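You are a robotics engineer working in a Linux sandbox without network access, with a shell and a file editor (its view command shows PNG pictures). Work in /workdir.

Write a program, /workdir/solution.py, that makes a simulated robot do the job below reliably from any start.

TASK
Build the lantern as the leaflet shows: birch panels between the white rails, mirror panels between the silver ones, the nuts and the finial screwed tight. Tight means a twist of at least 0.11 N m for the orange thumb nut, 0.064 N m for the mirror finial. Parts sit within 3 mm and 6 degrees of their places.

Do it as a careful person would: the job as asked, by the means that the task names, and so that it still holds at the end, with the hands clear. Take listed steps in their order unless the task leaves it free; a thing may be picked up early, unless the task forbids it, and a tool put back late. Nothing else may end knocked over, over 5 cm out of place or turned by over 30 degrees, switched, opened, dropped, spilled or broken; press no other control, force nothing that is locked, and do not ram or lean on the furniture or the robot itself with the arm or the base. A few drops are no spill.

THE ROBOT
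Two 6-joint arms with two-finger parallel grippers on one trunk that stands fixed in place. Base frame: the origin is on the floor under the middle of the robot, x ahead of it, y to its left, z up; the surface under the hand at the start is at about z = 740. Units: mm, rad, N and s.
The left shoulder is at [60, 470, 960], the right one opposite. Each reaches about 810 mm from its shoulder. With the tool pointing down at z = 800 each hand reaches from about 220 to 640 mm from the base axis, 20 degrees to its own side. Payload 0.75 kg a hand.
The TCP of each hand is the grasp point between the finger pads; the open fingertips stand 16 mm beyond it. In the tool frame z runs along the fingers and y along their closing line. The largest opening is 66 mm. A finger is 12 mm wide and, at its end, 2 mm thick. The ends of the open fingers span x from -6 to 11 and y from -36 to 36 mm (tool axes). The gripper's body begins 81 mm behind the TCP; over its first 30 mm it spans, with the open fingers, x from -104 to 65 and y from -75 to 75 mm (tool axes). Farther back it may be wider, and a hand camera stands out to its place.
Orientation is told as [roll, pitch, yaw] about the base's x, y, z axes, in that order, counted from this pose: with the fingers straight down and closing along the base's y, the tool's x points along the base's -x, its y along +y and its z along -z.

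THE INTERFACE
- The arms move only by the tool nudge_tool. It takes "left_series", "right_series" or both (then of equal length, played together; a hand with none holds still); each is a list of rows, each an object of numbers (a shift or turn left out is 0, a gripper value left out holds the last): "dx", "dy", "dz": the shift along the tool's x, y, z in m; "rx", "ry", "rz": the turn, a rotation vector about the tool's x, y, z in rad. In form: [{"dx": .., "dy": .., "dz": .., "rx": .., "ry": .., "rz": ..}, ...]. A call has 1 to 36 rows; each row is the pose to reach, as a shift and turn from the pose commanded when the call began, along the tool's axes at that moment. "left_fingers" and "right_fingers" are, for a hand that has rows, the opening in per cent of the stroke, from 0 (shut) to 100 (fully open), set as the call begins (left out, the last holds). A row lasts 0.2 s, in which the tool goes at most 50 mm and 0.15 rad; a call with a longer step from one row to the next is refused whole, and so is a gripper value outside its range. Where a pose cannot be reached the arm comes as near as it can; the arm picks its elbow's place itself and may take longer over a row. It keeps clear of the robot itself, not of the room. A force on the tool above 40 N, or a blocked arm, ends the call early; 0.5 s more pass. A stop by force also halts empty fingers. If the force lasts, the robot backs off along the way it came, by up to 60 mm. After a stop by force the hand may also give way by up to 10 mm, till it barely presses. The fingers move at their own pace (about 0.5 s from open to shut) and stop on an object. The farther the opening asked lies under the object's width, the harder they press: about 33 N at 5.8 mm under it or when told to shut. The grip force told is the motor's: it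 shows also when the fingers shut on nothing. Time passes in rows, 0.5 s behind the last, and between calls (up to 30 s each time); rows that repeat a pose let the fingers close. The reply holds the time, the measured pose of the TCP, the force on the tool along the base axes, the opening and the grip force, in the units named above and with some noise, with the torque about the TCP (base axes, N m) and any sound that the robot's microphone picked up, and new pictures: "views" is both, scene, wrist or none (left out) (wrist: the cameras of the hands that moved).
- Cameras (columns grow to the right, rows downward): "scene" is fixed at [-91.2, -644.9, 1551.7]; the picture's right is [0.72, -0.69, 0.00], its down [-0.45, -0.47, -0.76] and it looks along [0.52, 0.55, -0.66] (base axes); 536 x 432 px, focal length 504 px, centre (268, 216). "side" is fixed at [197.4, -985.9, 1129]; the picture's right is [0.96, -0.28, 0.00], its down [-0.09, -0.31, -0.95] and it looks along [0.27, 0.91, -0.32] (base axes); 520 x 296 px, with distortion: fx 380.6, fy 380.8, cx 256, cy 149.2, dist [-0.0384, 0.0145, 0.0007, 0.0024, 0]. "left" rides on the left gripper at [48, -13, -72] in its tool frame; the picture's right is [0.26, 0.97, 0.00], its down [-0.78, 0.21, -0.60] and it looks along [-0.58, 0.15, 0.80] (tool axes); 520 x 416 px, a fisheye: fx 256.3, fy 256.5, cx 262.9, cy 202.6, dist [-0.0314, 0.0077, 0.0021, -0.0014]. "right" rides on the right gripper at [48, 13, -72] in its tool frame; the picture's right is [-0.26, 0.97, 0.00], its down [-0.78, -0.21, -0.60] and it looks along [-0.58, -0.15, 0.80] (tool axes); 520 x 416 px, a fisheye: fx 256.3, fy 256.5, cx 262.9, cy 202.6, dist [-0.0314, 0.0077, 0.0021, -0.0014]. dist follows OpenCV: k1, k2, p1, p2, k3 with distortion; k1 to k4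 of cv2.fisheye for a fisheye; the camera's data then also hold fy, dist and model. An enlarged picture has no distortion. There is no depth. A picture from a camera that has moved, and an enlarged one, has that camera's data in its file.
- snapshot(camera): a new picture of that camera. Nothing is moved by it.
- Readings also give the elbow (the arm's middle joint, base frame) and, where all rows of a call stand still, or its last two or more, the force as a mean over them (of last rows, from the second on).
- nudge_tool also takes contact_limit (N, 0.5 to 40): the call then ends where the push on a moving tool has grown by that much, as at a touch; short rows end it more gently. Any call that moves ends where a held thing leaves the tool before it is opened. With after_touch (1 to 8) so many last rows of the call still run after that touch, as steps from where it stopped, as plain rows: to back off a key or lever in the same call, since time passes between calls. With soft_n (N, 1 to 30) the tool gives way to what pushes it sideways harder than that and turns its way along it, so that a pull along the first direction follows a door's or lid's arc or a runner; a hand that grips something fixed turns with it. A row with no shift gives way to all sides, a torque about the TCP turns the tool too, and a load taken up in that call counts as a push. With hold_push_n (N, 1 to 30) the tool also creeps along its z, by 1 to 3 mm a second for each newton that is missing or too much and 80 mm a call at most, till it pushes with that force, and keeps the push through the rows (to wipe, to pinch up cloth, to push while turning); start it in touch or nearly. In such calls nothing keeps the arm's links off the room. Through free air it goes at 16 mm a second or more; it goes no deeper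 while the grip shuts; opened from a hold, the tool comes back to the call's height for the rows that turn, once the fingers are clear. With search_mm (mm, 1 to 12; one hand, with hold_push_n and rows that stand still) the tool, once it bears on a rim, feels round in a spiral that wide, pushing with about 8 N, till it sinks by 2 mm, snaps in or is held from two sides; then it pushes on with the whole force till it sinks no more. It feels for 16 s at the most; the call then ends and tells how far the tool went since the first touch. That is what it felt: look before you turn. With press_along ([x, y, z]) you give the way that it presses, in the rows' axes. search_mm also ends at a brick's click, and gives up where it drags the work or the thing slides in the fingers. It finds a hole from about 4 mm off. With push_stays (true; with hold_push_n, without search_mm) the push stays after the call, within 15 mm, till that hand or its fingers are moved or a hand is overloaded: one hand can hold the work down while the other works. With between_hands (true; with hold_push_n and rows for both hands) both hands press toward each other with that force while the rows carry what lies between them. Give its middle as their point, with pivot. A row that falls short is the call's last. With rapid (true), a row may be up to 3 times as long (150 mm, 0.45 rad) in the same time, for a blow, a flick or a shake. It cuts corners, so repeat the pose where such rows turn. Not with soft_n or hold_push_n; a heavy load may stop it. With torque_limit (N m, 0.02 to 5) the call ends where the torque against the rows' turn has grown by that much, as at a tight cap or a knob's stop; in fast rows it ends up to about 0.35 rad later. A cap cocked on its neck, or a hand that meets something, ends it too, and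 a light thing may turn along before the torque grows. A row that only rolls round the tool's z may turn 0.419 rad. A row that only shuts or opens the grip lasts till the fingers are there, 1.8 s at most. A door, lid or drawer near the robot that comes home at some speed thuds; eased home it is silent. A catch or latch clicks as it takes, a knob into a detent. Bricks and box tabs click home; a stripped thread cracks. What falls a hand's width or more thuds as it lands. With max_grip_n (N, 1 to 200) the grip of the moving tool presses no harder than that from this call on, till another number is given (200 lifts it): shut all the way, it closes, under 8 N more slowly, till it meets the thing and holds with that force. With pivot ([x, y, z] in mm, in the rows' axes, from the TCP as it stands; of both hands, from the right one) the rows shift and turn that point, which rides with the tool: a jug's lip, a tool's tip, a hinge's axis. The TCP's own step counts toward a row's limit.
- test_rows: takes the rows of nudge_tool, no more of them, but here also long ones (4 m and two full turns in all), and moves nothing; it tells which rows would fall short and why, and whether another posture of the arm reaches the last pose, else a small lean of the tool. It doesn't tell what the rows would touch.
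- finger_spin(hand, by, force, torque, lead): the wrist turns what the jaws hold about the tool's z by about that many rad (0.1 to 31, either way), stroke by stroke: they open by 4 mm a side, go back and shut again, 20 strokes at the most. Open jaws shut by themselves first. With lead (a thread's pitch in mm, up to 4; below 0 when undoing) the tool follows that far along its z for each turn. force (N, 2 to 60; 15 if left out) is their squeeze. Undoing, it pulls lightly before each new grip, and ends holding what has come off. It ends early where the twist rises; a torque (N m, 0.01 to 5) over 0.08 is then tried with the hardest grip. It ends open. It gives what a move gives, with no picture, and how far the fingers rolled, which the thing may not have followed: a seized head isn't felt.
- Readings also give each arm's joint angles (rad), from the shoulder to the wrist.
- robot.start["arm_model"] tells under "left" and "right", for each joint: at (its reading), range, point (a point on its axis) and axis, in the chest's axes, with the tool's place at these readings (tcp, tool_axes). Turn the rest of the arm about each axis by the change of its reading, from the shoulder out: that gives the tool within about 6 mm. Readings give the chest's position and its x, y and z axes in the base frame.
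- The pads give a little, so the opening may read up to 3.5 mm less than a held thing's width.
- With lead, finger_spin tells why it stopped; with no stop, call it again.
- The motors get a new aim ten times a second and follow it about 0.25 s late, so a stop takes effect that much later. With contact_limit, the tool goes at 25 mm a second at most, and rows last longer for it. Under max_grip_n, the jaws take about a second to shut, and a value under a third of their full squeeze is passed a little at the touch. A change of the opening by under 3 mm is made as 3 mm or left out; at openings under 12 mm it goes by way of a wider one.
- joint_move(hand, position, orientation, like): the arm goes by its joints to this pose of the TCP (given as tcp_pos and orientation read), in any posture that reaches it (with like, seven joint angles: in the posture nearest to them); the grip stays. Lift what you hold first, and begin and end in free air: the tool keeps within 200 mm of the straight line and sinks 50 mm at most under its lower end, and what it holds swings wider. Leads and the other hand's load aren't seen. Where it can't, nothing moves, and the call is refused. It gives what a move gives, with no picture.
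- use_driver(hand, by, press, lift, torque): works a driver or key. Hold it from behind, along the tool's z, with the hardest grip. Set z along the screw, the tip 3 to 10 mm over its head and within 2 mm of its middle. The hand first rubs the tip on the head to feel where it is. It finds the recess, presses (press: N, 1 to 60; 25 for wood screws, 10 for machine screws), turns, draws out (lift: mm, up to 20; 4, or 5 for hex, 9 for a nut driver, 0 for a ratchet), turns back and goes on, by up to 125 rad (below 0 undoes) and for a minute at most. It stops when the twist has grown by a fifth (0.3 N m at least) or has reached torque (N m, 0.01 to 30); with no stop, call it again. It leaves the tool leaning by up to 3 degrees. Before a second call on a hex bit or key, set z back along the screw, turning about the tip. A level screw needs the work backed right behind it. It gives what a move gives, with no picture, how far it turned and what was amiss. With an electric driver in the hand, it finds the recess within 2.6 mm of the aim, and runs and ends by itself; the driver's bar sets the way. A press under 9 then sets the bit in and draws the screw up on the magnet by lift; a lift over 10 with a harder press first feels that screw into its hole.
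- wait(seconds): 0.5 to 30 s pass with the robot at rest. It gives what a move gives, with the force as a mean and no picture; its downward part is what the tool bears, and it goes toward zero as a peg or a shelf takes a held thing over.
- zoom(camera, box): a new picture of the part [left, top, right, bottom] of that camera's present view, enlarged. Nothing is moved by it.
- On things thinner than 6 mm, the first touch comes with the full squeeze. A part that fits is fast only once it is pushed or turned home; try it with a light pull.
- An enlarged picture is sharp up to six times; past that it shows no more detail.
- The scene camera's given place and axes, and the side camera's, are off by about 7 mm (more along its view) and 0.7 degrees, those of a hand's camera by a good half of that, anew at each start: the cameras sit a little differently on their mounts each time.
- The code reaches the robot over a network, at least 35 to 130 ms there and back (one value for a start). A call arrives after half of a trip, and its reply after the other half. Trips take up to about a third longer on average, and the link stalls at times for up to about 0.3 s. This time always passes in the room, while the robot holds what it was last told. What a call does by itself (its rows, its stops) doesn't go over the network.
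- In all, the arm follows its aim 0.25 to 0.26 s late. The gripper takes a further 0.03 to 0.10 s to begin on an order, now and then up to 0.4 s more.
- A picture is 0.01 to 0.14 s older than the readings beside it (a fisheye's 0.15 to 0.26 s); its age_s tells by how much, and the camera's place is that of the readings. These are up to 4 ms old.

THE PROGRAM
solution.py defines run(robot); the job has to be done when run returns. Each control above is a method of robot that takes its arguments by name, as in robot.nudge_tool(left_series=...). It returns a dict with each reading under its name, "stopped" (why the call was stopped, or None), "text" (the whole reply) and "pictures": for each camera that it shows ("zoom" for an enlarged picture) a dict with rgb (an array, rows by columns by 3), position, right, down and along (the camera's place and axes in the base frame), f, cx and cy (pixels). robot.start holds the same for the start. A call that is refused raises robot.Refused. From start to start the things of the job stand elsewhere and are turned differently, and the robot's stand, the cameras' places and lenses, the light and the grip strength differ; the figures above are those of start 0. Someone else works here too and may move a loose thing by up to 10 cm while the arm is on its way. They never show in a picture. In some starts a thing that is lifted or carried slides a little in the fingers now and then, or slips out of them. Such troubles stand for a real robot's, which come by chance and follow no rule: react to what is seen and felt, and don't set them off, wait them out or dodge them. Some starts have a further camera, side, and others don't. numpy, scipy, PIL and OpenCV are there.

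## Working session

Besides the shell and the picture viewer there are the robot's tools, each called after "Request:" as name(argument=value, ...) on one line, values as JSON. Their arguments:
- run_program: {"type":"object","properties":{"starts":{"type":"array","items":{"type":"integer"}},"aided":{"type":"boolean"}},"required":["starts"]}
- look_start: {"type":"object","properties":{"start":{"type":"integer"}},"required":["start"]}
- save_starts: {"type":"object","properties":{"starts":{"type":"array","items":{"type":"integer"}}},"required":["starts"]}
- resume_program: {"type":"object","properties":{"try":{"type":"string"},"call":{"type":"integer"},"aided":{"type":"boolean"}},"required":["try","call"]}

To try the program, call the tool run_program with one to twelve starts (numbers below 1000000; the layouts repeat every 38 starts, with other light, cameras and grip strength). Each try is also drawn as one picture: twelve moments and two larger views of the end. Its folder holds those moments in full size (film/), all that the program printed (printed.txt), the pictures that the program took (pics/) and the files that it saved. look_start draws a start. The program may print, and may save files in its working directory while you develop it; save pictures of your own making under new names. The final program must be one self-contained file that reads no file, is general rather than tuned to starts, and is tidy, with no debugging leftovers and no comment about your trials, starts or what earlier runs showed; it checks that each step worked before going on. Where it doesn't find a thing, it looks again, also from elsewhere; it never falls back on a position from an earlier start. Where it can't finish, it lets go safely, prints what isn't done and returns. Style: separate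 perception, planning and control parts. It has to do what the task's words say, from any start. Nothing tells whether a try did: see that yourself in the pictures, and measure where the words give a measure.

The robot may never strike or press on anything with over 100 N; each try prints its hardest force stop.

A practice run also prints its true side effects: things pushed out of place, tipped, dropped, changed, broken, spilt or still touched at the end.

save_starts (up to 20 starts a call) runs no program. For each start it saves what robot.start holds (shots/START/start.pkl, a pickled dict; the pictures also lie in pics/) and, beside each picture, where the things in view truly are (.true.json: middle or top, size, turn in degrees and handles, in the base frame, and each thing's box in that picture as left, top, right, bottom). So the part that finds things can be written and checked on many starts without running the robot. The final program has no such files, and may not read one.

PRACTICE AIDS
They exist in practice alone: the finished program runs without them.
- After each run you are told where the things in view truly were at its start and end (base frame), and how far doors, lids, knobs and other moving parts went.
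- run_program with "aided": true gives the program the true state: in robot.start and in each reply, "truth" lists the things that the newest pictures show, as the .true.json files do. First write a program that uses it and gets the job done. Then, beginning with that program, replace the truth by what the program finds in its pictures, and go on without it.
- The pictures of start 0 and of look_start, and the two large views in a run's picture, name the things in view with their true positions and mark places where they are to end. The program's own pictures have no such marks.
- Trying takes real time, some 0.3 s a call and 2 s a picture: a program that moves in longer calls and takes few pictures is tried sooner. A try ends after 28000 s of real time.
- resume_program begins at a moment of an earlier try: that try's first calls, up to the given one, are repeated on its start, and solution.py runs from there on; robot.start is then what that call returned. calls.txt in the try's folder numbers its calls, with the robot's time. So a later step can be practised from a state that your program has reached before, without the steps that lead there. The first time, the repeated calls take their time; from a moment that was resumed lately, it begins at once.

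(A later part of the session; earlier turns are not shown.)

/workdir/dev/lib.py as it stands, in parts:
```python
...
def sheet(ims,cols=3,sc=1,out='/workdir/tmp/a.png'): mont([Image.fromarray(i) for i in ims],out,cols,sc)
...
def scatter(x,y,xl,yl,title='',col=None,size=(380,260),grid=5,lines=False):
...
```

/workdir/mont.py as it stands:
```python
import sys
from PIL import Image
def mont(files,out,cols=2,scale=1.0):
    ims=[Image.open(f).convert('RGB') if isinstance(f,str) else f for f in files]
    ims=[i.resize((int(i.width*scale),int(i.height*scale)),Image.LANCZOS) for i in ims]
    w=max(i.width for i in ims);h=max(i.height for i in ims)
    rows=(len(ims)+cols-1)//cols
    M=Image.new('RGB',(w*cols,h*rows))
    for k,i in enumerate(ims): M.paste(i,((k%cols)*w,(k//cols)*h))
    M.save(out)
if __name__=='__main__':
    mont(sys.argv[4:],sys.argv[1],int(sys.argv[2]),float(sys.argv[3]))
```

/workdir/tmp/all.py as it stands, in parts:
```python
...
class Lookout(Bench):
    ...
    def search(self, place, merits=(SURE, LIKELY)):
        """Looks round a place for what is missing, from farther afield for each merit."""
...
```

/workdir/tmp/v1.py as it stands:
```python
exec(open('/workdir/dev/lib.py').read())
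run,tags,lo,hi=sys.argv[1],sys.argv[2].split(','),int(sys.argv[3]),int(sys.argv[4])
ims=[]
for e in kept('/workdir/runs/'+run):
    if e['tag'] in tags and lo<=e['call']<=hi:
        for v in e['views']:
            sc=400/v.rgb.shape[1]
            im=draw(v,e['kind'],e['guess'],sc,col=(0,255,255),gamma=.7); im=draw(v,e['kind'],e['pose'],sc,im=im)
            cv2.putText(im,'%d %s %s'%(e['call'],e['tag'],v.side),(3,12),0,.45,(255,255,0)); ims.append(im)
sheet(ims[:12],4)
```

View /workdir/tmp/a.png

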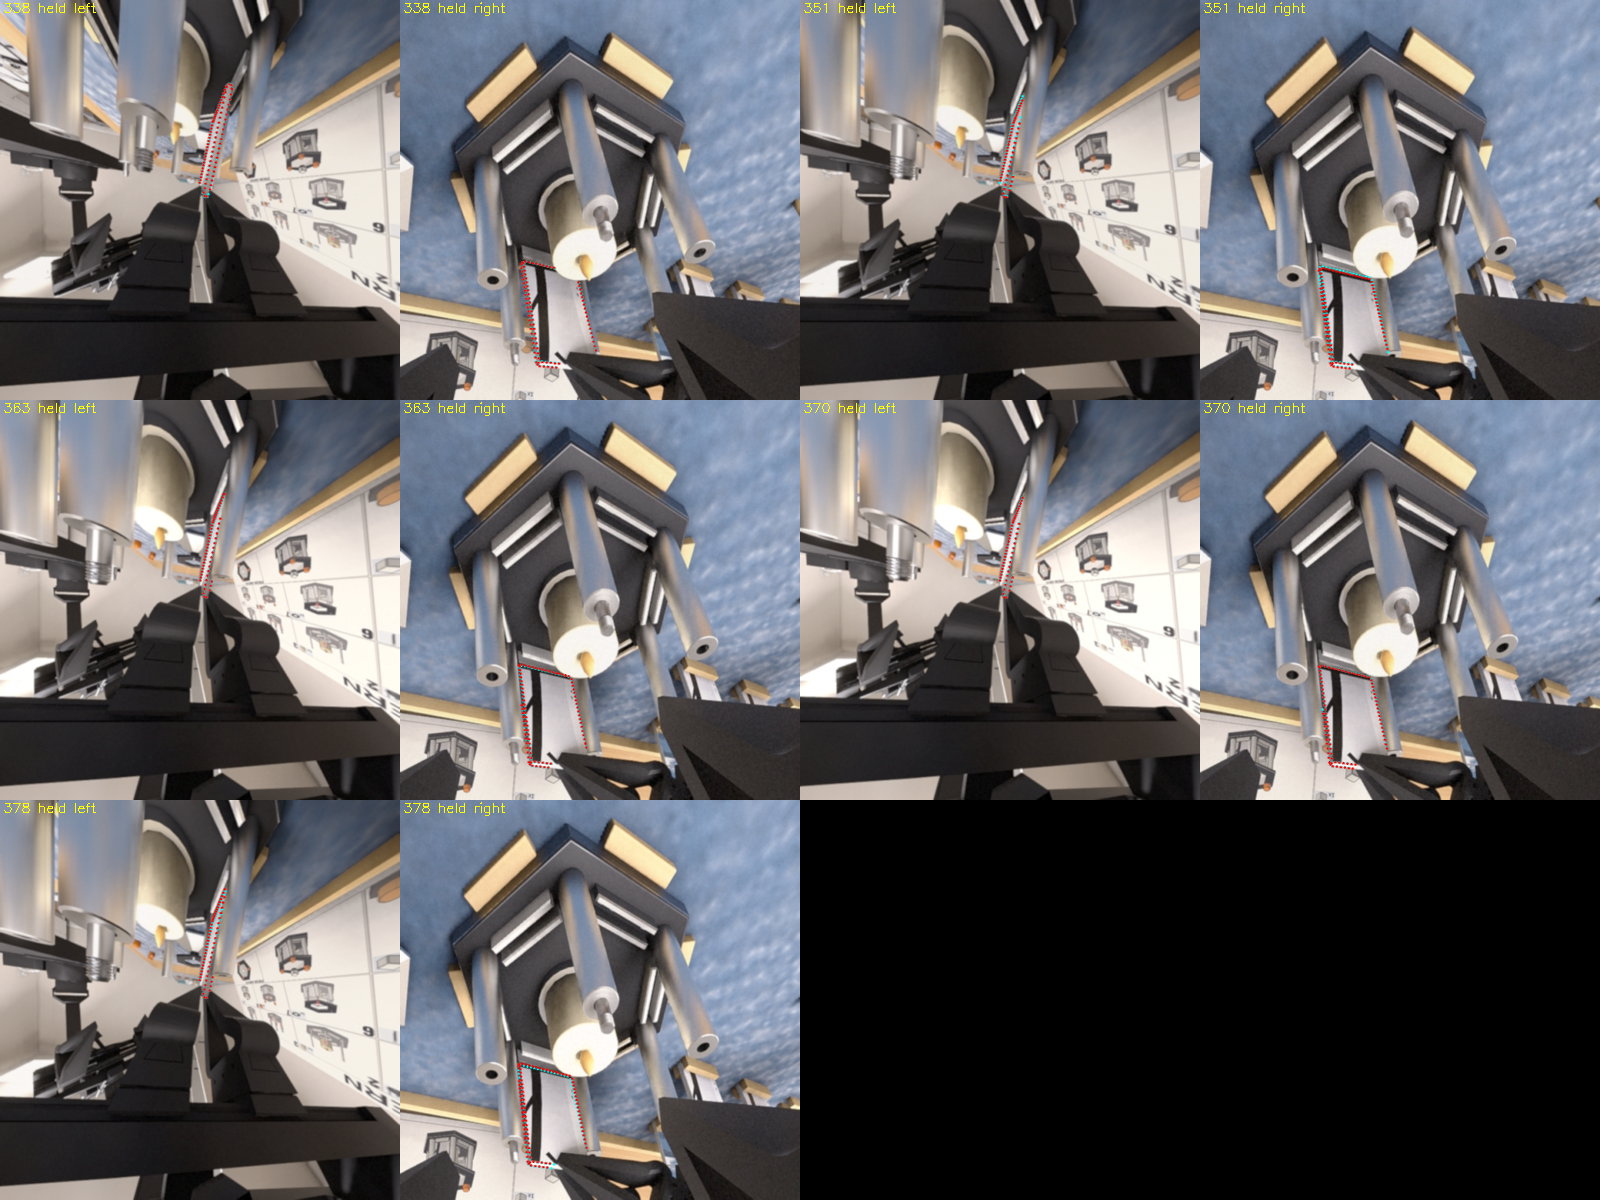

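```bash
cd /workdir; cat > tmp/s5.py <<'E'
exec(open('/workdir/dev/lib.py').read())
import re
rows=[]
for run in sorted(glob.glob('/workdir/runs/020_*')+glob.glob('/workdir/runs/019_*')):
    tgt=None
    L=open(run+'/log.txt').read().split('\n')
    for i,l in enumerate(L):
        if ' PLAN ' in l:
            m=re.search(r'\[(.*?)\]',l); tgt=np.array(m.group(1).split(),float); kind=l.split('PLAN ')[1].split()[0]
        if ' PECK ' in l and 'panel' in l and tgt is not None and np.hypot(*tgt[:2])<60 and tgt[2]>10:
            a,b=[np.array(x.split(),float) for x in re.findall(r'\[(.*?)\]',l)]
            n=tgt[:2]/np.hypot(*tgt[:2])
            rows.append((run[-12:],int(l.split()[0]),a[:2]@n,a[2],b[2],b[1]))
R=np.array([r[2:] for r in rows]); far=np.array(['020_start132' in r[0] and r[1]<700 for r in rows])
print(len(R),far.sum())
ims=[scatter(R[m,0],R[m,1],(-4,4),(-7,4),t,grid=1,size=(500,450)) for m,t in((~far,'usual'),(far,'far'))]
sheet(ims,2)
from collections import Counter
print(Counter(r[0] for r in rows if r[3]>-1.5))
E
OMP_NUM_THREADS=1 python3 tmp/s5.py; grep -vE " (aim|travel|found|cand|anchor|stroke|back) " runs/020_start128/log.txt | awk '($1>=500 && $1<=640)||($1>=755&&$1<=815)' | cut -c1-170
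```

```text
167 31
Counter({'020_start132': 32, '020_start128': 15, '019_start120': 8, '019_start117': 6, '019_start119': 3, '020_start115': 3, '019_start125': 1, '020_start769': 1})
 509  836.5 PECK mirror panel (0, 0) [ 0.91 -0.37  0.33] [-1.33  0.11 -1.03]
 512  838.2 held mirror panel 0.67 143 [-0.34  1.25 -0.52] [-0.17 -0.51 -1.42] [0.27 0.65 0.43]
 522  848.6 PECK mirror panel (0, 0) [ 3.15  3.06 -5.32] [-1.89  0.39 -1.26]
 525  850.2 held mirror panel 0.67 130 [-0.32  0.23 -0.09] [-0.12 -0.11 -0.97] [0.24 0.65 0.48]
 531  856.9 PECK mirror panel (-1.5, 0) [ 1.01  1.64 -0.23] [-0.95  0.45 -0.82]
 534  858.6 held mirror panel 0.69 147 [-0.35  0.94  0.23] [-0.23 -0.45 -0.76] [0.27 0.65 0.47]
 543  868.1 PECK mirror panel (1.3, 0) [ 1.05 -3.4   2.63] [-1.41 -0.41  0.13]
 546  870.0 held mirror panel 0.68 131 [-0.64  0.58 -0.44] [ 0.2  -0.39 -0.62] [0.27 0.66 0.47]
 552  876.7 PECK mirror panel (-0.7, 1.3) [ 1.58 -1.16  1.97] [-0.58 -0.04 -0.34]
 555  878.3 held mirror panel 0.60 146 [-0.59  0.71  0.35] [ 0.05 -0.25 -1.32] [0.36 0.65 0.48]
 560  884.3 PECK mirror panel (-0.7, -1.3) [-1.13  0.43  2.26] [-0.27  0.03 -0.67]
 563  885.9 held mirror panel 0.64 131 [-0.99  1.07  0.  ] [ 0.28 -0.75 -0.94] [0.26 0.65 0.48]
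 570  893.4 PECK mirror panel (0.7, 1.3) [ 0.57 -2.43  1.82] [-0.66 -0.26 -0.01]
 573  895.0 held mirror panel 0.57 147 [-0.1  -0.02  0.28] [-0.04  0.24 -1.32] [0.37 0.64 0.5 ]
 583  905.9 PECK mirror panel (0.7, -1.3) [ 0.34 -1.81  2.33] [-1.26  0.45 -0.74]
 586  907.5 held mirror panel 0.57 148 [-0.34  0.63  1.06] [-0.2  -0.47  1.44] [0.2  0.64 0.5 ]
 587  909.4 TROUBLE the mirror panel doesn't go into its place
 591  916.5 CHECKPOINT mirror panel cpu 188.00 wall 3211.93
 592  918.1 watch [np.float64(2.6), np.float64(2.4), np.float64(2.4), np.float64(2.3), np.float64(2.2), np.float64(2.2), np.float64(2.2), np.float64(2.1)] 2.45
 595  920.8 held mirror panel 0.55 184 [-0.18 -0.69 -1.1 ] [ 0.6   0.02 -1.04] [0.21 0.44 0.43]
 601  928.1 PECK mirror panel (0, 0) [-0.71 -2.02  2.28] [-0.26 -0.12  0.34]
 604  929.8 held mirror panel 0.60 144 [-0.81 -0.21 -1.17] [ 0.1  -0.3   0.54] [0.2  0.16 0.16]
 614  939.9 PECK mirror panel (0, 0) [-0.07  0.51  1.39] [-0.44  0.5  -0.94]
 617  941.6 held mirror panel 0.62 138 [ 3.51 -1.85  1.08] [-1.66  2.09  1.69] [0.24 0.64 0.52]
 622  947.8 PECK mirror panel (-1.5, 0) [ 0.51 -0.07  2.26] [-0.53 -0.1  -0.4 ]
 625  949.4 held mirror panel 0.59 116 [-0.02 -0.78 -0.02] [0.67 0.49 0.13] [0.3  0.19 0.16]
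 630  955.4 PECK mirror panel (1.3, 0) [-0.65 -3.12  2.09] [-0.25 -0.25  0.53]
 633  957.0 held mirror panel 0.66 128 [-0.71  1.45  0.65] [ 0.41 -1.09  0.39] [0.25 0.63 0.5 ]
 637  961.7 PECK mirror panel (-0.7, 1.3) [ 0.68 -1.6   2.8 ] [ 0.07 -0.9   0.48]
 640  963.3 held mirror panel 0.59 116 [ 0.67 -1.15  0.39] [-0.06  0.69  1.42] [0.33 0.64 0.51]
 756 1115.1 seen frame 0.95 0.93 241 [-0.2   0.4  -0.97  0.05 -0.    0.09]
 761 1122.3 gripped 33.80 [-0.71  0.72  0.19  0.55  0.76  0.12] 33.40
 764 1132.4 watch [np.float64(2.5), np.float64(2.2), np.float64(2.2), np.float64(2.1), np.float64(2.1), np.float64(2.0), np.float64(2.0), np.float64(1.8)] -inf
 768 1136.9 held frame 0.86 402 [ 0.39  0.51 -2.03] [-0.49 -0.5  -0.02] [0.11 0.14 0.1 ]
 774 1144.2 PECK frame (0, 0) [-0.69  0.33 -4.77] [ 1.   -0.88  0.37]
 775 1145.6 lower 107.60 [1.69 0.08 8.62] [-0.58  0.57  0.25] [2.9, 3.0, 7.7]
 778 1146.5 held frame 0.81 407 [-0.33 -0.8   0.81] [ 1.42  0.47 -0.17] [0.1  0.14 0.14]
 779 1148.9 lower 107.60 [2.   0.44 7.14] [-0.24  0.57  0.29] [-1.7, -2.5, 16.5]
 782 1149.7 held frame 0.78 408 [-0.69 -0.81  3.76] [ 2.34  2.65 -0.48] [0.1  0.13 0.16]
 782 1149.7 TROUBLE the frame doesn't go down to its seat
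 786 1154.9 CHECKPOINT frame cpu 207.86 wall 3873.26
 787 1156.1 watch [np.float64(2.4), np.float64(2.4), np.float64(2.1), np.float64(2.1), np.float64(2.1), np.float64(2.1), np.float64(2.0), np.float64(2.0)] 2.65
 790 1157.3 held frame 0.81 407 [ 0.1   0.51 -0.31] [-0.08 -0.03  0.09] [0.11 0.14 0.1 ]
 794 1162.9 PECK frame (0, 0) [-0.3   0.5  -6.17] [ 1.1  -1.06  0.02]
 795 1164.3 lower 107.60 [ 0.67  0.16 -0.51] [-0.   -0.12 -0.02] [8.0, 7.3, -0.1]
 802 1171.2 placed frame 0.76 467 [ 0.08 -0.52 -0.7  -0.11  0.31 -0.05] [0.12 0.1  0.14]
 802 1171.2 CHECKPOINT nut cpu 209.18 wall 3912.42
 802 1171.2 PLAN nut right 2.59 20.00 True [ -0.   -65.13 119.1 ] 110.00
 805 1180.6 seen nut 0.85 0.79 68 [-0.3   0.15 -0.25 -0.01 -0.06  6.81]
```

View /workdir/tmp/a.png

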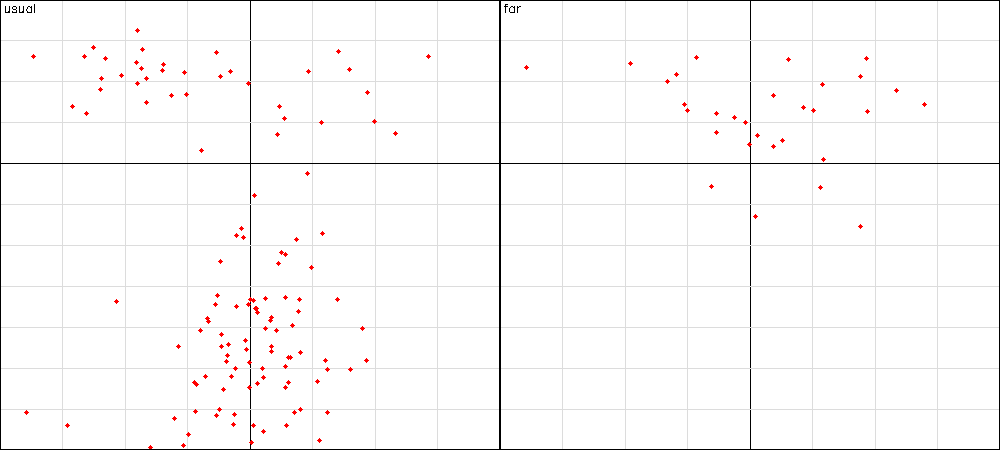

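```bash
cd /workdir; grep -vE " (aim|travel|found|cand|anchor|stroke|back) " runs/020_start128/log.txt | awk '($1>=470 && $1<=505)||($1>=640&&$1<=690)' | cut -c1-170; OMP_NUM_THREADS=1 python3 tmp/v1.py 020_start128 held 495 570
```

```text
 472  780.5 held mirror panel 0.81 119 [ 0.36 -1.17 -1.68] [-0.69 -0.61 -0.39] [0.29 0.4  0.31]
 477  786.7 PECK mirror panel (0, 0) [ 0.57 -0.26 -2.22] [ 0.22 -0.39  0.09]
 478  788.0 lower 12.80 [ 0.09 -1.36  0.77] [-0.2  -0.16 -0.04] [10.6, -12.8, 0.0]
 485  793.6 placed mirror panel 0.77 132 [ 0.27 -1.13 -0.07 -0.33 -0.15  0.07] [0.45 0.35 0.19]
 485  793.6 CHECKPOINT mirror panel cpu 176.65 wall 2717.08
 485  793.6 PLAN mirror panel left 5.86 30.00 False [-28.2   48.84  15.8 ] 0.00
 487  802.6 seen mirror panel 0.91 0.89 99 [-0.3   0.09  0.11  0.11 -0.1   1.6 ]
 493  809.5 gripped 3.80 [-0.6  -0.29 -1.08  0.66  0.49 -0.21] 32.70
 495  814.6 watch [np.float64(2.7), np.float64(2.4), np.float64(2.4), np.float64(2.4), np.float64(2.2), np.float64(2.2), np.float64(2.2), np.float64(2.1)] -1.25
 499  825.5 held mirror panel 0.73 184 [ 0.37 -0.78 -1.03] [0.57 0.69 0.89] [0.16 0.54 0.45]
 640  963.3 held mirror panel 0.59 116 [ 0.67 -1.15  0.39] [-0.06  0.69  1.42] [0.33 0.64 0.51]
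 650  974.3 PECK mirror panel (-0.7, -1.3) [ 0.75 -1.64  3.25] [-0.81  0.55 -1.07]
 653  976.0 held mirror panel 0.71 139 [-1.1  -0.3  -0.64] [ 0.15 -0.42 -0.17] [0.22 0.13 0.13]
 662  985.5 PECK mirror panel (0.7, 1.3) [ 0.9  -2.54  2.61] [ 0.21 -0.54  0.52]
 665  987.1 held mirror panel 0.70 132 [ 1.81 -1.59 -1.  ] [-0.28  0.93  2.01] [0.2  0.14 0.13]
 675  997.8 PECK mirror panel (0.7, -1.3) [ 1.4   1.77 -7.56] [-1.17 -0.17 -1.08]
 676  999.0 lower 12.80 [-0.92 -0.34 -0.58] [ 0.18  0.01 -0.27] [11.6, -10.9, -0.7]
 683 1004.6 placed mirror panel 0.74 161 [-0.   -0.34 -0.4  -0.16 -0.14  0.1 ] [0.35 0.49 0.5 ]
 683 1004.6 CHECKPOINT mirror panel cpu 193.95 wall 3529.43
 683 1004.6 PLAN mirror panel right 2.14 20.00 True [-28.2  -48.84  15.8 ] 0.00
 687 1017.9 placed mirror panel 0.85 55 [-0.11 -0.14  0.03  0.28  0.04 -0.33] [0.49 0.93 0.97]
```

View /workdir/tmp/a.png

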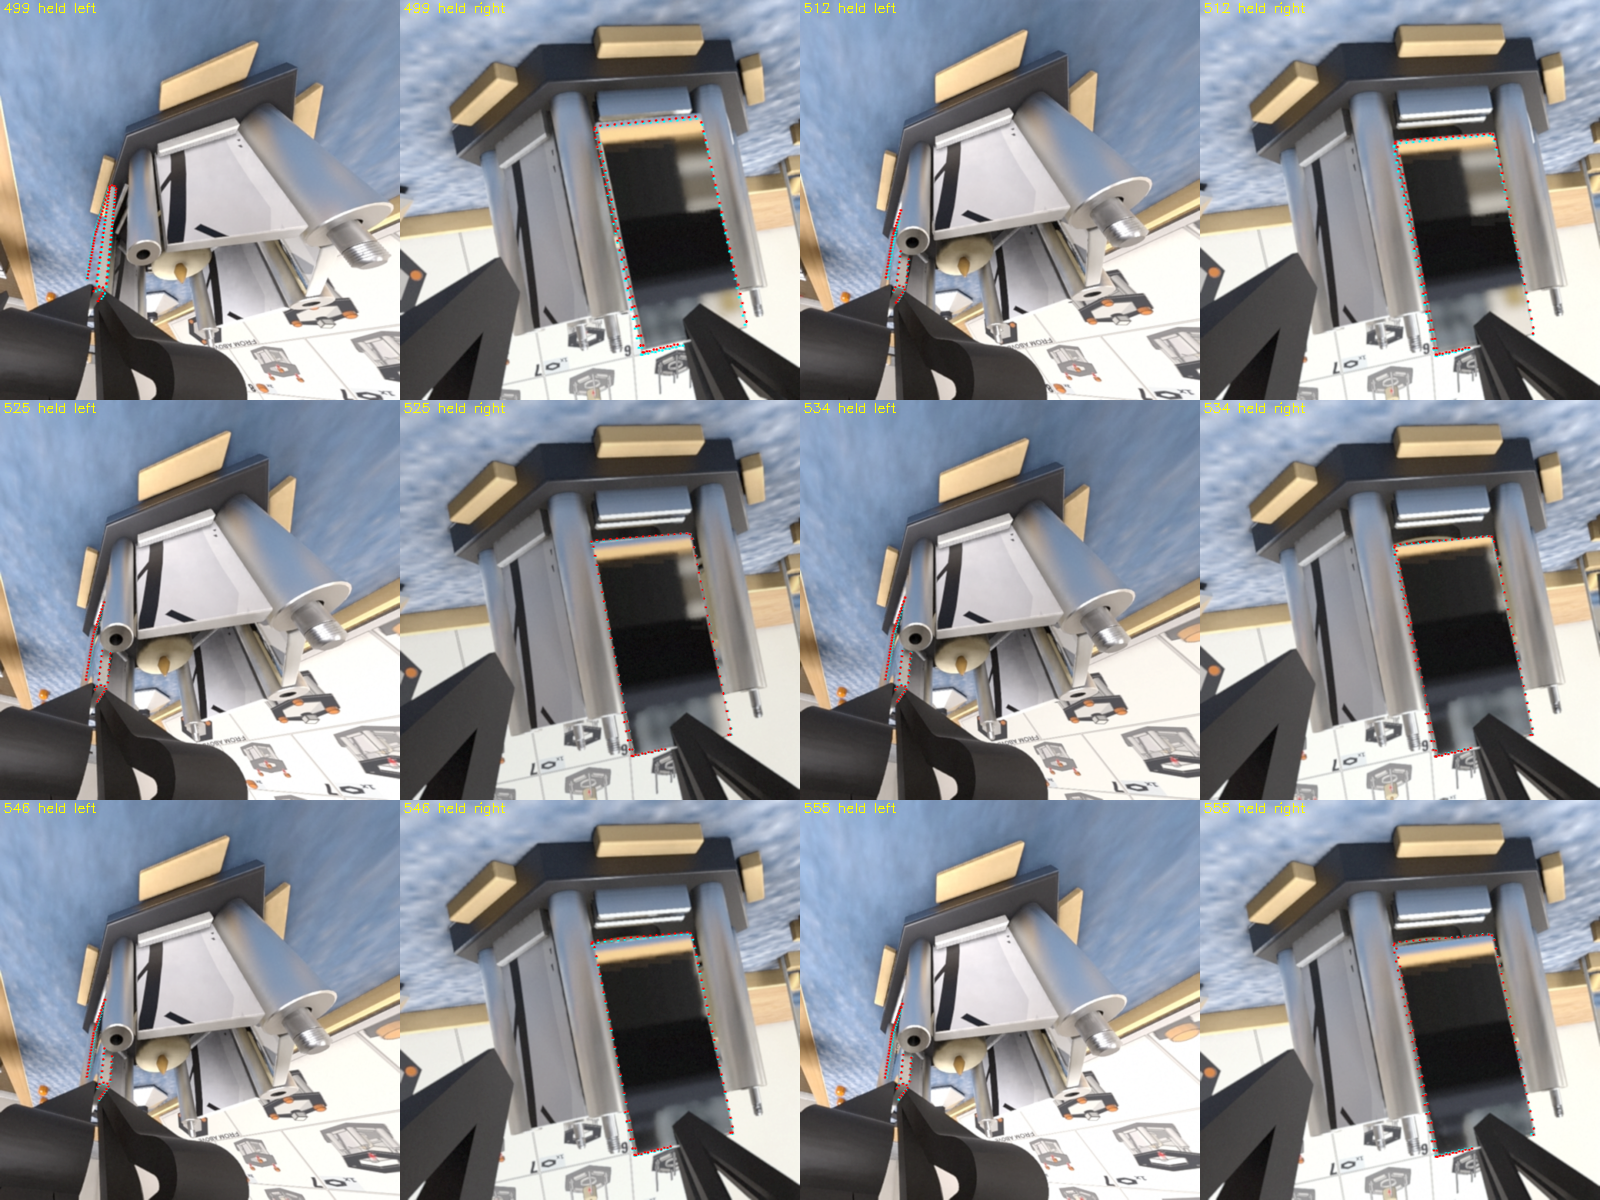

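```bash
cd /workdir; cat src/g_finding.py
```

```text
# ======================================================================
# Perception: finding things
# ======================================================================

TABLE_LEVEL = -10.
LEVELS = np.array([TABLE_LEVEL, 0., FRAME_TOP])
PROBES = 40
DIRECTIONS = np.float32(np.vstack([corners(24, 1., 0.)[:12], corners(12, 0.92, 0.39), corners(8, 0.66, 0.75), (0, 0, 1)]))


def upright(pose):
    return pose[2, 2] > 0.999


def toppled(pose):
    return pose[2, 2] < 0.7


def rests_flat(kind, pose):
    """Whether a part stands or lies flat on one of the LEVELS."""
    return np.abs(pose[2, :3]).max() > 0.999 and np.abs(LEVELS - apply(pose, kind.skin)[:, 2].min()).min() < 2.5


def may_overhang(kind):
    """Whether a part is so wide that it may lie aslant over the mat's edge."""
    return kind.radius > 40


def overhead(view, height, xs, ys):
    """A view redrawn as a map of a level plane, x along the rows, and where that map is valid."""
    size = len(ys), len(xs)
    xs, ys = (cv2.resize(axis[None], (len(axis) // 4, 1))[0] for axis in (xs, ys))
    points = np.stack(np.broadcast_arrays(xs[:, None], ys[None, :], float(height)), -1)
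    pixels = view.pixels(apply(inverse(view.pose), points))
    seen = view.sees(points.reshape(-1, 3)).reshape(points.shape[:2])
    return view.sample(cv2.resize(pixels, size)), cv2.resize(cv2.erode(seen.astype(np.uint8), None), size) > 0


def base_candidates(view, level):
    """Poses at which the base's bright rails and ring seem to lie, the likeliest first."""
    step = 1.5
    grid = np.arange(-300, 300, step)
    xs, ys = grid + view.eye[0], grid + view.eye[1]
    colours, valid = overhead(view, level + RAIL_TOP, xs, ys)
    ridges = cv2.morphologyEx(colours.min(2), cv2.MORPH_TOPHAT, np.ones((7, 7), np.uint8)) * valid
    ridges = cv2.GaussianBlur(np.sqrt(ridges), (0, 0), 1.)
    mean, square = (cv2.blur(image, (97, 97))[48:-48, 48:-48] for image in (ridges, ridges ** 2))
    contrast = np.sqrt(np.maximum(square - mean ** 2, 0) + 1)
    x, y = np.mgrid[-48:49, -48:49] * step
    found = []
    for scale, yaw in itertools.product((0.88, 0.94, 1., 1.06, 1.12), np.arange(-30, 30, 6) * DEG):
        radius, angle = np.hypot(x, y) / scale, (np.arctan2(y, x) - yaw + 30 * DEG) % (60 * DEG) - 30 * DEG
        out, along = radius * np.cos(angle), np.abs(radius * np.sin(angle))
        shape = (radius > RING[0]) & (radius < RING[1])
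        for near, far in RAILS:
            shape |= (out > near) & (out < far) & (along < RAIL_HALF)
        shape = cv2.GaussianBlur(shape.astype(np.float32), (0, 0), 1.)
        scores = cv2.matchTemplate(ridges, shape / shape.std(), cv2.TM_CCOEFF) / contrast
        row, column = np.unravel_index(scores.argmax(), scores.shape)
        middle = np.array([xs[row + 48], ys[column + 48], level + RAIL_TOP])
        found.append((scores.max(), shift(*view.eye + (middle - view.eye) / scale - [0, 0, RAIL_TOP]) @ turn_z(yaw)))
    return [pose for _, pose in sorted(found, key=lambda entry: -entry[0])[:4]]


def find_base(view, level):
    """The base's pose in a view whose camera pose is only roughly known; None if it isn't seen."""
    fits = [fit(BARE_BASE, pose, spread((2, 2, 8), (5, 5, 3)), [view]) for pose in base_candidates(view, level)]
    best = max(fits, key=lambda result: result.match * result.count)
    best = fit(BARE_BASE, best.pose, spread((1, 1, 4), 2), [view])
    return best.pose if best.match > 0.5 and best.count > 150 else None


def long_rods_swapped(views):
    """Whether the long rods stand where the model has the short ones."""
    evidence = np.zeros(2)
    for view, rod in itertools.product(views, range(6)):
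        edges = flanks(view.eye, **rod_outline(rod, ROD_TOPS[1] + 6, ROD_TOPS[0] - 2))
        edges = edges[view.sees(edges[:, :3])]
        if len(edges):
            appeal = Trace(view, np.eye(4), edges, np.zeros((6, 6)), 8.).appeal(2.)
            evidence[rod % 2] += appeal[:, appeal.shape[1] // 2].sum()
    return evidence[1] > evidence[0]


def white_sides(views):
    """The three sides with white rails: their flanks are light, the silver ones mirror the dark plate."""
    shades = [[], []]
    for view, side in itertools.product(views, range(6)):
        eye = apply(turn_z(-side * 60 * DEG), view.eye)
        face, out = (RAILS[1, 1], 1) if eye[0] > SLOT else (RAILS[0, 0], -1)
        if abs(eye[0] - face) > 0.3 * eye[2]:
            spots = box([face + 0.5 * out], np.linspace(-15, 15, 7), [(PLATE_TOP + RAIL_TOP) / 2])
            shades[side % 2] += list(view.colours(apply(turn_z(side * 60 * DEG), spots)).mean(1))
    return list(range(int(np.median(shades[1]) > np.median(shades[0])), 6, 2))


def find_mount(side, pictures):
    """How a hand's camera sits, from the open fingers' outline in several of its pictures."""
    still = dict(pictures[0], rgb=np.mean([picture["rgb"] for picture in pictures], axis=0))
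    view = View(still, camera_mount(side), np.zeros((6, 6)))
    outline = Model([], [finger_edges(STROKE)])
    fits = [fit(outline, shift(z=depth), spread((4, 3, 3), 0.5), [view]) for depth in (-9, -3, 3, 9)]
    best = fit(outline, max(fits, key=lambda result: result.match).pose, spread(1.5, 0.5), [view])
    if best.match < 0.6:
        return None
    mount = inverse(best.pose) @ view.pose
    return mount, adjoint(mount).T @ best.information @ adjoint(mount)


def edge_maps(views, height, xs, ys):
    """The edges at a height, as the views agree on them: maps of their direction and of twice it."""
    maps, cover = np.zeros((4, len(xs), len(ys)), np.float32), 0.3
    for view in views:
        colours, valid = overhead(view, height, xs, ys)
        along_x, along_y = (cv2.Sobel(np.sqrt(colours), cv2.CV_32F, *order) / 10 for order in ((0, 1), (1, 0)))
        steepness = (view.eye[2] - height) / np.sqrt((xs[:, None] - view.eye[0]) ** 2 + (ys - view.eye[1]) ** 2 + 1e4)
        weight = (valid * np.minimum(steepness, 1.5) ** 2).astype(np.float32)
        xx, yy, xy = (np.einsum("ijk,ijk->ij", *pair) for pair in
                      ((along_x, along_x), (along_y, along_y), (along_x, along_y)))
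        size = xx + yy + 0.25
        maps[:2] += np.array([along_x @ [1, 1, 1], along_y @ [1, 1, 1]]) * (weight / np.sqrt(3 * size))
        maps[2:] += np.array([xx - yy, 2 * xy]) * (weight / size)
        cover = cover + weight
    return maps / cover


def outline_scores(maps, outline, step):
    """How well an outline lies on the maps' edges with its origin at each spot."""
    half = int(np.abs(outline[:, :2]).max() / step) + 2
    cells = np.rint(outline[:, :2] / step).astype(int).T + half
    outward, shade = np.arctan2(outline[:, 7], outline[:, 6]), outline[:, 9]
    wanted = np.array([-shade * np.cos(outward), -shade * np.sin(outward),
                       (shade == 0) * np.cos(2 * outward), (shade == 0) * np.sin(2 * outward)])
    kernels = np.zeros((4, 2 * half + 1, 2 * half + 1), np.float32)
    np.add.at(kernels, (slice(None), *cells), wanted / len(outline))
    return sum(cv2.filter2D(plane, -1, kernel, borderType=cv2.BORDER_CONSTANT)
               for plane, kernel in zip(maps, kernels) if kernel.any())


def standing_candidates(kind, views, region, count):
    """Poses within the bounds of some points at which a part may stand on the mat, with scores, the best first."""
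    radius = np.hypot(*kind.outline[:, :2].T).max()
    step = 1.25 if radius < 40 else 2.
    xs, ys = (np.arange(low - radius, high + radius, step) for low, high in zip(region.min(0)[:2], region.max(0)[:2]))
    maps = edge_maps(views, kind.outline[0, 2], xs, ys)
    best, best_yaw = np.full(maps.shape[1:], -1., np.float32), np.zeros(maps.shape[1:], np.float32)
    for yaw in np.arange(0, 2 * np.pi / kind.folds, 2 * step / radius) if kind.folds else [0.]:
        scores = outline_scores(maps, moved(kind.outline, turn_z(yaw)), step)
        best_yaw[scores > best] = yaw
        best = np.maximum(best, scores)
    cells = zip(*np.nonzero((best == maximum_filter(best, 17)) & (best > 0.2)))
    return [(best[row, column], shift(xs[row], ys[column]) @ turn_z(best_yaw[row, column]))
            for row, column in sorted(cells, key=lambda cell: -best[cell])[:count]]


def edge_field(views, xs, ys, zs):
    """For each of the DIRECTIONS and each point of a grid: how far the views agree on such an edge there (%)."""
    field = np.zeros((len(DIRECTIONS), len(zs), len(xs), len(ys)), np.int16)
    angles = [view.edge_angles() for view in views]
    for level, z in enumerate(zs):
        points = np.stack(np.broadcast_arrays(xs[:, None], ys[None, :], z), -1)
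        votes, cover = np.zeros((*points.shape[:2], len(DIRECTIONS)), np.float32), np.zeros((*points.shape[:2], 1))
        for view, doubled in zip(views, angles):
            rays, (right, down, ahead) = points - view.eye, view.pose[:3, :3].T
            rays /= np.linalg.norm(rays, axis=-1, keepdims=True)
            weight = np.clip(-3 * rays[..., 2] - 1.2, 0, 1)
            seen = weight > 0
            seen[seen] = view.sees(points[seen])
            pixels = view.pixels(apply(inverse(view.pose), points)).astype(np.float32)
            cosine, sine = cv2.remap(doubled, pixels, None, cv2.INTER_LINEAR)[seen].T * weight[seen]
            rays = rays[seen]
            halfway = (rays + ahead) / (1 + rays @ ahead)[:, None]
            u, v = (np.float32(axis - (rays @ axis)[:, None] * halfway) @ DIRECTIONS.T for axis in (right, down))
            votes[seen] += np.float32(cosine)[:, None] * (v * v - u * u) - np.float32(2 * sine)[:, None] * u * v
            cover[seen, 0] += weight[seen]
        field[:, level] = (100 * votes / np.maximum(cover, 2.5)).transpose(2, 0, 1)
    return field


def attitudes(kind, step):
    """Ways in which a part may have fallen, about a step apart at its rim; no two look alike."""
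    folds = 6 if kind is FRAME else kind.folds
    for tilt in np.linspace(0, 90 if kind.length else 64, 9) * DEG:
        rolls = max(1, round(30 * np.sin(tilt) / folds)) if folds else 1
        yaws = np.arange(0, 2 * np.pi / (1 if tilt else folds or 360), min(1.6 * step / kind.span, 15 * DEG))
        for roll, yaw in itertools.product(np.arange(rolls) / rolls / (folds or 1), yaws):
            yield kind.resting(turn_z(yaw) @ turn_y(tilt) @ turn_z(2 * np.pi * roll))


def probes(kind, pose):
    """Edge points that a part shows from above, and points beyond its ends where its flanks must not go on."""
    eye = apply(inverse(pose), (0, 0, 400))
    edges = kind.edges(eye)
    edges = edges[~kind.solids.grown(-0.4).hide(eye, edges[:, :3])]
    flank = edges[edges[:, 5] > 0.99] if kind.span > 30 and kind.length and toppled(pose) else edges[:0]
    beyond = flank[np.linspace(0, len(flank) - 1, 16).astype(int)] if len(flank) else flank
    beyond[:, 2] = np.resize([-10, kind.height + 10, -20, kind.height + 20], len(beyond))
    return moved(edges[np.linspace(0, len(edges) - 1, PROBES).astype(int)], pose), moved(beyond, pose)


def fallen_candidates(kind, views, region, count):
    """Poses within the bounds of some points at which a part may lie or lean, with scores, the best first."""
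    steps = np.array([7., *[np.clip(kind.span / 14, 2, 4)] * 2])
    margin = int((kind.span + 22) / steps[1]) + 1
    xs, ys = (np.arange(low - margin * steps[1], high + margin * steps[1], steps[1])
              for low, high in zip(region.min(0)[:2], region.max(0)[:2]))
    lows = np.arange(TABLE_LEVEL, ROD_TOPS[0], steps[0])
    zs = lows[0] + steps[0] * np.arange(len(lows) + 2 * kind.span / steps[0] + 5)
    field = edge_field(views, xs, ys, zs).reshape(len(DIRECTIONS), -1)
    size, strides = len(lows) * len(xs) * len(ys), np.array([len(xs) * len(ys), len(ys), 1])
    best, which, poses = np.zeros(size, np.int16), np.zeros(size, np.int16), list(attitudes(kind, steps[1]))
    for index, pose in enumerate(poses):
        scores = np.zeros(size, np.int16)
        for edges, count_in in zip(probes(kind, pose), (np.add, np.subtract)):
            cells = np.rint(edges[:, [2, 0, 1]] / steps).clip([0, -margin, -margin]).astype(int) + [0, margin, margin]
            for direction, first in zip(np.abs(edges[:, 3:6] @ DIRECTIONS.T).argmax(1), cells @ strides):
                count_in(scores, field[direction, first:first + size], out=scores)
        np.putmask(which, scores > best, index)
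        np.maximum(best, scores, out=best)
    best, which = (grid.reshape(len(lows), len(xs), len(ys))[:, :-2 * margin, :-2 * margin] for grid in (best, which))
    peaks = np.argwhere(best == maximum_filter(best, (3, 5, 5)))
    for k, i, j in peaks[np.argsort(-best[tuple(peaks.T)])[:count]]:
        yield best[k, i, j] / 100 / PROBES, shift(xs[i + margin], ys[j + margin], lows[k]) @ poses[which[k, i, j]]


def resting_cov(kind, pose, doubt, flat):
    """How far a resting part may be off a pose: by `doubt` mm aside and, unless it rests `flat`, up and aslant."""
    points = apply(pose, kind.skin)
    low, high = points.min(0), points.max(0)
    rise, tilt = (0.6, 0.3) if flat else (3., 3.)
    cov = spread((doubt, doubt, rise), (tilt, tilt, 2 * doubt / (high - low)[:2].max() / DEG))
    return carry(inverse(pose) @ shift(*(low + high)[:2] / 2, low[2]), cov)


def fit_resting(kind, guess, views, doubt, flat):
    """Fits a resting part to the three nearest of the views that have it in sight."""
    points = apply(guess, kind.lasting[:, :3])
    near = sorted(views, key=lambda view: np.linalg.norm(view.eye - points.mean(0)))
    near = list(itertools.islice((view for view in near if view.sees(points).mean() > 0.7), 3))
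    return fit(kind, guess, resting_cov(kind, guess, doubt, flat), near)


def find_standing(kind, views, region, count):
    """Poses of parts that seem to stand on the mat, each with the margin by which it passed.

    The finial needs less merit than the rest, as its sides mirror the mat.
    """
    for score, pose in standing_candidates(kind, views, region, 3 * count + 3):
        result = fit_resting(kind, pose, views, 1.5, flat=True)
        if may_overhang(kind) and result.match < 0.7:
            result = better(result, fit_resting(kind, pose, views, 2., flat=False))
        margin = score + result.match - (0.88 if kind is FINIAL else 1.05)
        if result.match > 0.42 and margin > 0:
            yield margin, levelled(result.pose, 0.) if upright(result.pose) else result.pose


def flattened(kind, pose):
    """The nearest pose in which a part stands or lies flat, on one of the LEVELS if it is close to that."""
    axis = pose[:3, np.abs(pose[2, :3]).argmax()]
    turn = np.cross(axis * np.sign(axis[2]), (0, 0, 1))
    middle = shift(*apply(pose, kind.middle))
    flat = middle @ from_twist([0, 0, 0, *turn / np.sinc(np.arccos(min(1, abs(axis[2]))) / np.pi)]) @ inverse(middle) @ pose
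    rise = min(LEVELS - apply(flat, kind.skin)[:, 2].min(), key=abs)
    return shift(z=rise) @ flat if abs(rise) < 5 else flat


def fit_fallen(kind, guess, views):
    """Fits a part that has fallen. It lies flat, unless it clearly fits better aslant."""
    guesses = [guess, guess @ turn_z(60 * DEG)] if kind is FRAME else [guess]
    fits = [fit_resting(kind, fit_resting(kind, pose, views, 2.5, False).pose, views, 1.5, False) for pose in guesses]
    aslant = max(fits, key=lambda result: result.match)
    flat = fit_resting(kind, flattened(kind, aslant.pose), views, 1.5, flat=True)
    return better(flat._replace(pose=flattened(kind, flat.pose)), aslant)


def borne(kind, pose, known):
    """Whether it is plain what keeps a part up: the mat or the table, or one of the known solids."""
    skin = apply(pose, kind.skin)
    on_ground = skin[:, 2].min() < 4 and np.abs(pose[2, :3]).max() > 0.96
    return skin[:, 2].min() > TABLE_LEVEL - 4 and (on_ground or known.distance(skin).min() < 6)


def find_fallen(kind, views, region, count, known, least):
    """Poses of parts that seem to have fallen among known solids, each with its margin over the least merit."""
    clear = ((score, pose) for score, pose in fallen_candidates(kind, views, region, 60)
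             if known.distance(apply(pose, kind.skin)).min() > -6)
    for score, pose in itertools.islice(clear, 6 + 3 * count):
        result = fit_fallen(kind, pose, views)
        merit = 2 * score + (result.match + result.worst) / 2 - 10 / (result.count + 1) - 0.3 * (not borne(kind, result.pose, known))
        note('cand', kind.name, merit, score, result.match, result.worst, result.count, apply(result.pose, kind.middle).round(), np.arccos(result.pose[2, 2]) / DEG, borne(kind, result.pose, known)) if merit > .7 else None
        if merit > least:
            yield merit - least, result.pose


def whiteness(panel, views):
    """The share of a panel's faces that looks white: much of a birch panel's, little of a mirror's."""
    shares = []
    for view in views:
        eye = apply(inverse(panel), view.eye)
        spots = box([2.5 * np.sign(eye[0])], np.linspace(-18, 18, 7), np.linspace(30, 85, 8))
        colours = view.colours(apply(panel, spots))
        if abs(eye[0]) > 0.12 * np.linalg.norm(eye) and len(colours) > 20:
            shares.append(((colours.min(1) > 0.8 * colours.max(1)) & (colours.min(1) > 70)).mean())
    return np.median(shares) if shares else 0.3


def panel_seen(pose, views, wanted):
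    """The kind of a panel. One that lies may mirror the white ceiling, so it is what is still wanted."""
    if not upright(pose) and not (wanted[BIRCH] and wanted[MIRROR]):
        return BIRCH if wanted[BIRCH] else MIRROR
    return BIRCH if whiteness(pose, views) > 0.6 else MIRROR


def right_way_round(kind, pose, views):
    """A lying part's pose, turned end for end if its top is at the other end."""
    if kind.top_mark is None or pose[2, 2] > 0.9:
        return pose
    near = sorted(views, key=lambda view: np.linalg.norm((view.eye - pose[:3, 3])[:2]))[:3]

    def red(either):
        colours = [view.colours(apply(either, kind.top_mark)) for view in near]
        return np.median(np.vstack(colours + [np.zeros(3)])[:, 0])

    return max((pose, pose @ kind.end_for_end), key=red)


def find_things(views, region, wanted, known, least_fallen):
    """The parts in a region, as pairs of kind and pose: at most the wanted numbers.

    Fallen parts are searched for only if a least merit is given for them. The surest parts are taken
    first, and none may run into another or into the known solids.
    """
    counts, found = Counter(), []
    for kind, count in wanted.items():
        counts[BIRCH if kind in PANELS else kind] += count
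    for kind, count in counts.items():
        fallen = find_fallen(kind, views, region, count, known, least_fallen) if least_fallen else ()
        found += [(margin, kind, pose) for margin, pose in (*find_standing(kind, views, region, count), *fallen)]
    things, left = [], Counter(wanted)
    for margin, kind, pose in sorted(found, key=lambda entry: -entry[0]):
        if kind in PANELS:
            kind = panel_seen(pose, views, left)
        note("found", kind.name, margin, pose[:3, 3], pose[2, 2], left[kind], known.distance(apply(pose, kind.skin)).min())
        over_middle = apply(pose, kind.solids.balls[0, :3]) + box((0,), (0,), (0, 5, 10))
        clear = (known.distance(apply(pose, kind.skin)).min() > (-4.5 if least_fallen else -1)
                 and known.distance(over_middle).min() > 1)
        if clear and left[kind] > 0:
            things.append((kind, right_way_round(kind, pose, views)))
            known = Solids.join([known, Solids.of([apply(pose, kind.skin)])])
            left[kind] -= 1
    return things


def fit_seen(kind, guess, view):
    """Fits a resting part as one camera sees it: the camera's own error goes into the part's pose."""
    exact = copy.copy(view)
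    exact.cov = spread(0.05, 0.02)
    own = carry(inverse(guess) @ view.pose, view.cov)
    result = fit(kind, guess, own + resting_cov(kind, guess, 3., rests_flat(kind, guess)), [exact])
    if result.match < 0.7:
        cov = own + resting_cov(kind, guess, 3., rests_flat(kind, guess) and not may_overhang(kind))
        result = fit_again(result, kind, [shift(*aside) @ guess for aside in corners(6, 6., 0.)], cov, [exact])
    return result


def fit_held(kind, tool, in_hand, views):
    """Fits a part that a hand holds; it may have slid down in the fingers."""
    guess, pads = tool @ in_hand, inverse(in_hand) @ shift(*PAD)
    result = fit(kind, guess, carry(pads, spread((1.8, 0.8, 1.8), (1.5, 2.5, 1.5))), views)
    slid = [shift(z=-drop) @ guess for drop in (-5, 0, 6, 12, 18)]
    return fit_again(result, kind, slid, carry(pads, spread((3, 1, 3), (1.5, 5, 1.5))), views)


def fit_placed(kind, guess, views):
    """Fits a part that was put in a place; it may have stuck higher up."""
    cov = spread((1, 1, 2), 1.5)
    result = fit(kind, guess, cov, views)
    if result.match < 0.7:
        result = fit_again(result, kind, [shift(z=rise) @ guess for rise in (0, 5, 10, 15)], 3 * cov, views)
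    return result
```

```bash
cd /workdir; sed -n 95,210p src/e_vision.py
```

```text
        brightness = colours[:, 1:-1].mean(2)
        self.strength = np.maximum(contrast, 0) * np.sqrt(150 / (brightness + 30))
        self.offsets = steps[1:-1]

    def appeal(self, blur):
        """Between 0 and 1 for each point and offset: is there an edge about here?"""
        score = self.strength ** 2 / (self.strength ** 2 + 7. ** 2)
        width = max(1, int(blur / self.STEP))
        score = gaussian_filter1d(maximum_filter(score, (1, width)), blur / self.STEP / 2, axis=1)
        return score - score.mean(1, keepdims=True)

    def nearest(self):
        """The offset and the weight of the most likely edge for each point."""
        left, middle, right = self.strength[:, :-2], self.strength[:, 1:-1], self.strength[:, 2:]
        peaks = (middle >= left) & (middle > right) & (middle > 2.5)
        offsets = self.offsets[1:-1]
        score = np.where(peaks, np.sqrt(middle) * np.exp(-0.5 * (offsets / (0.7 * self.reach)) ** 2), 0)
        best = np.arange(len(score)), score.argmax(1)
        curve = np.minimum(left[best] - 2 * middle[best] + right[best], -1e-6)
        offset = offsets[best[1]] + np.clip(0.5 * (left[best] - right[best]) / curve, -1, 1) * self.STEP
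        return offset, np.where(score[best] > 0, np.minimum(middle[best] / 12, 1), 0)


# `match` is the share of a model's edge points in sight that met an edge, `worst` that share among
# the edges of the direction that did worst, and `count` the number of those points.
Fit = namedtuple("Fit", "pose cov information match worst count")


def visible_edges(model, pose, view):
    eye = apply(inverse(pose), view.eye)
    edges = model.edges(eye)
    if model.solids is not None:
        edges = edges[~model.solids.grown(-0.4).hide(eye, edges[:, :3])]
    return edges[view.sees(apply(pose, edges[:, :3]))]


def best_twist(traces, cov):
    """The twist under which the edges are best met, by a sampling search that narrows down."""
    random = np.random.default_rng(0)
    prior = np.linalg.inv(cov)
    mean, scatter = np.zeros(6), cov * 1.5
    for share in (5, 7, 10, 14, 20):
        twists = mean + random.standard_normal((500, 6)) @ np.linalg.cholesky(scatter).T
        twists[0] = mean
        score = -0.5 * np.einsum("ni,ij,nj->n", twists, prior, twists)
        for trace in traces:
            appeal = trace.appeal(max(1.5, trace.reach / share))
            columns = np.rint((trace.jacobian @ twists.T - trace.offsets[0]) / trace.STEP).astype(int)
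            columns = np.clip(columns, 0, appeal.shape[1] - 1)
            score += 0.4 * np.take_along_axis(appeal, columns, 1).sum(0)
        best = twists[np.argsort(-score)[:25]]
        mean, scatter = best[:8].mean(0), np.cov(best.T) * 1.3 + scatter * 0.08
    return mean


def worst_share(normals, met):
    weights = (normals @ corners(12, 1., 0.)[:6, :2].T) ** 4
    return (met @ weights / (weights.sum(0) + 1e-9)).min()


def fit(model, guess, cov, views):
    """The pose near a guess at which a model's edges lie best on the views' edges.

    Each view's camera may be off by its own covariance.
    """
    prior = np.linalg.inv(cov)
    shown = [(view, visible_edges(model, guess, view)) for view in views]
    shown = [(view, edges) for view, edges in shown if len(edges) >= 6]
    if not shown:
        return Fit(guess, cov, np.zeros((6, 6)), 0., 0., 0)
    doubts = [carry(inverse(guess) @ view.pose, view.cov) + spread(1e-3, 1e-4) for view, _ in shown]
    traces = [Trace(view, guess, edges, cov + doubt, 4.) for (view, edges), doubt in zip(shown, doubts)]
    pose = guess @ from_twist(best_twist(traces, cov))
    widest = max(trace.reach for trace in traces)
    own = [np.zeros(6) for _ in shown]
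    for round_, reach in enumerate((np.clip(widest / 5, 3.5, 8), 3.5, 2.5, 2.)):
        if round_ in (0, 2):
            sights = [visible_edges(model, pose, view) for view, _ in shown]
        found = []
        for index, (view, _) in enumerate(shown):
            if len(sights[index]):
                trace = Trace(view, pose @ from_twist(own[index]), sights[index], np.zeros((6, 6)), reach)
                offset, weight = trace.nearest()
                found.append((index, trace, offset + trace.jacobian @ own[index], weight))
        step, away = np.zeros(6), to_twist(inverse(guess) @ pose)
        for tolerance in (reach / 2, reach / 3, reach / 4):
            information, pull, couplings = np.zeros((6, 6)), np.zeros(6), []
            for index, trace, offset, weight in found:
                noise = max(tolerance, 0.5, 0.12 * trace.scale)
                rest = offset - trace.jacobian @ (step + own[index])
                weighted = trace.jacobian.T * (0.3 * weight / noise ** 2 / (1 + (rest / noise) ** 2 / 2) ** 2)
                hessian, gradient = weighted @ trace.jacobian, weighted @ offset
                gain = np.linalg.inv(hessian + np.linalg.inv(doubts[index]))
                information += hessian - hessian @ gain @ hessian
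                pull += gradient - hessian @ gain @ gradient
                couplings.append((index, gain @ gradient, gain @ hessian))
            step = np.linalg.solve(information + prior, pull - prior @ away)
            for index, alone, shared in couplings:
                own[index] = alone - shared @ step
        pose = pose @ from_twist(step)
    met = [(weight > 0.25) & (np.abs(offset - trace.jacobian @ (step + own[index])) < max(0.9, 0.25 * trace.scale))
           for index, trace, offset, weight in found]
    if not met:
        return Fit(guess, cov, np.zeros((6, 6)), 0., 0., 0)
    worst = np.mean([worst_share(trace.normal, hits) for (_, trace, _, _), hits in zip(found, met)])
    met, information = np.concatenate(met), (information + information.T) / 2
    return Fit(pose, np.linalg.inv(information + prior), information, met.mean(), worst, len(met))


def better(first, second):
    """The first of two fits, unless the second is clearly better."""
    return second if second.match > first.match + 0.04 and second.count > 0.6 * first.count else first


def fit_again(first, model, guesses, cov, views):
    return better(first, max((fit(model, guess, cov, views) for guess in guesses), key=lambda result: result.match))
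```

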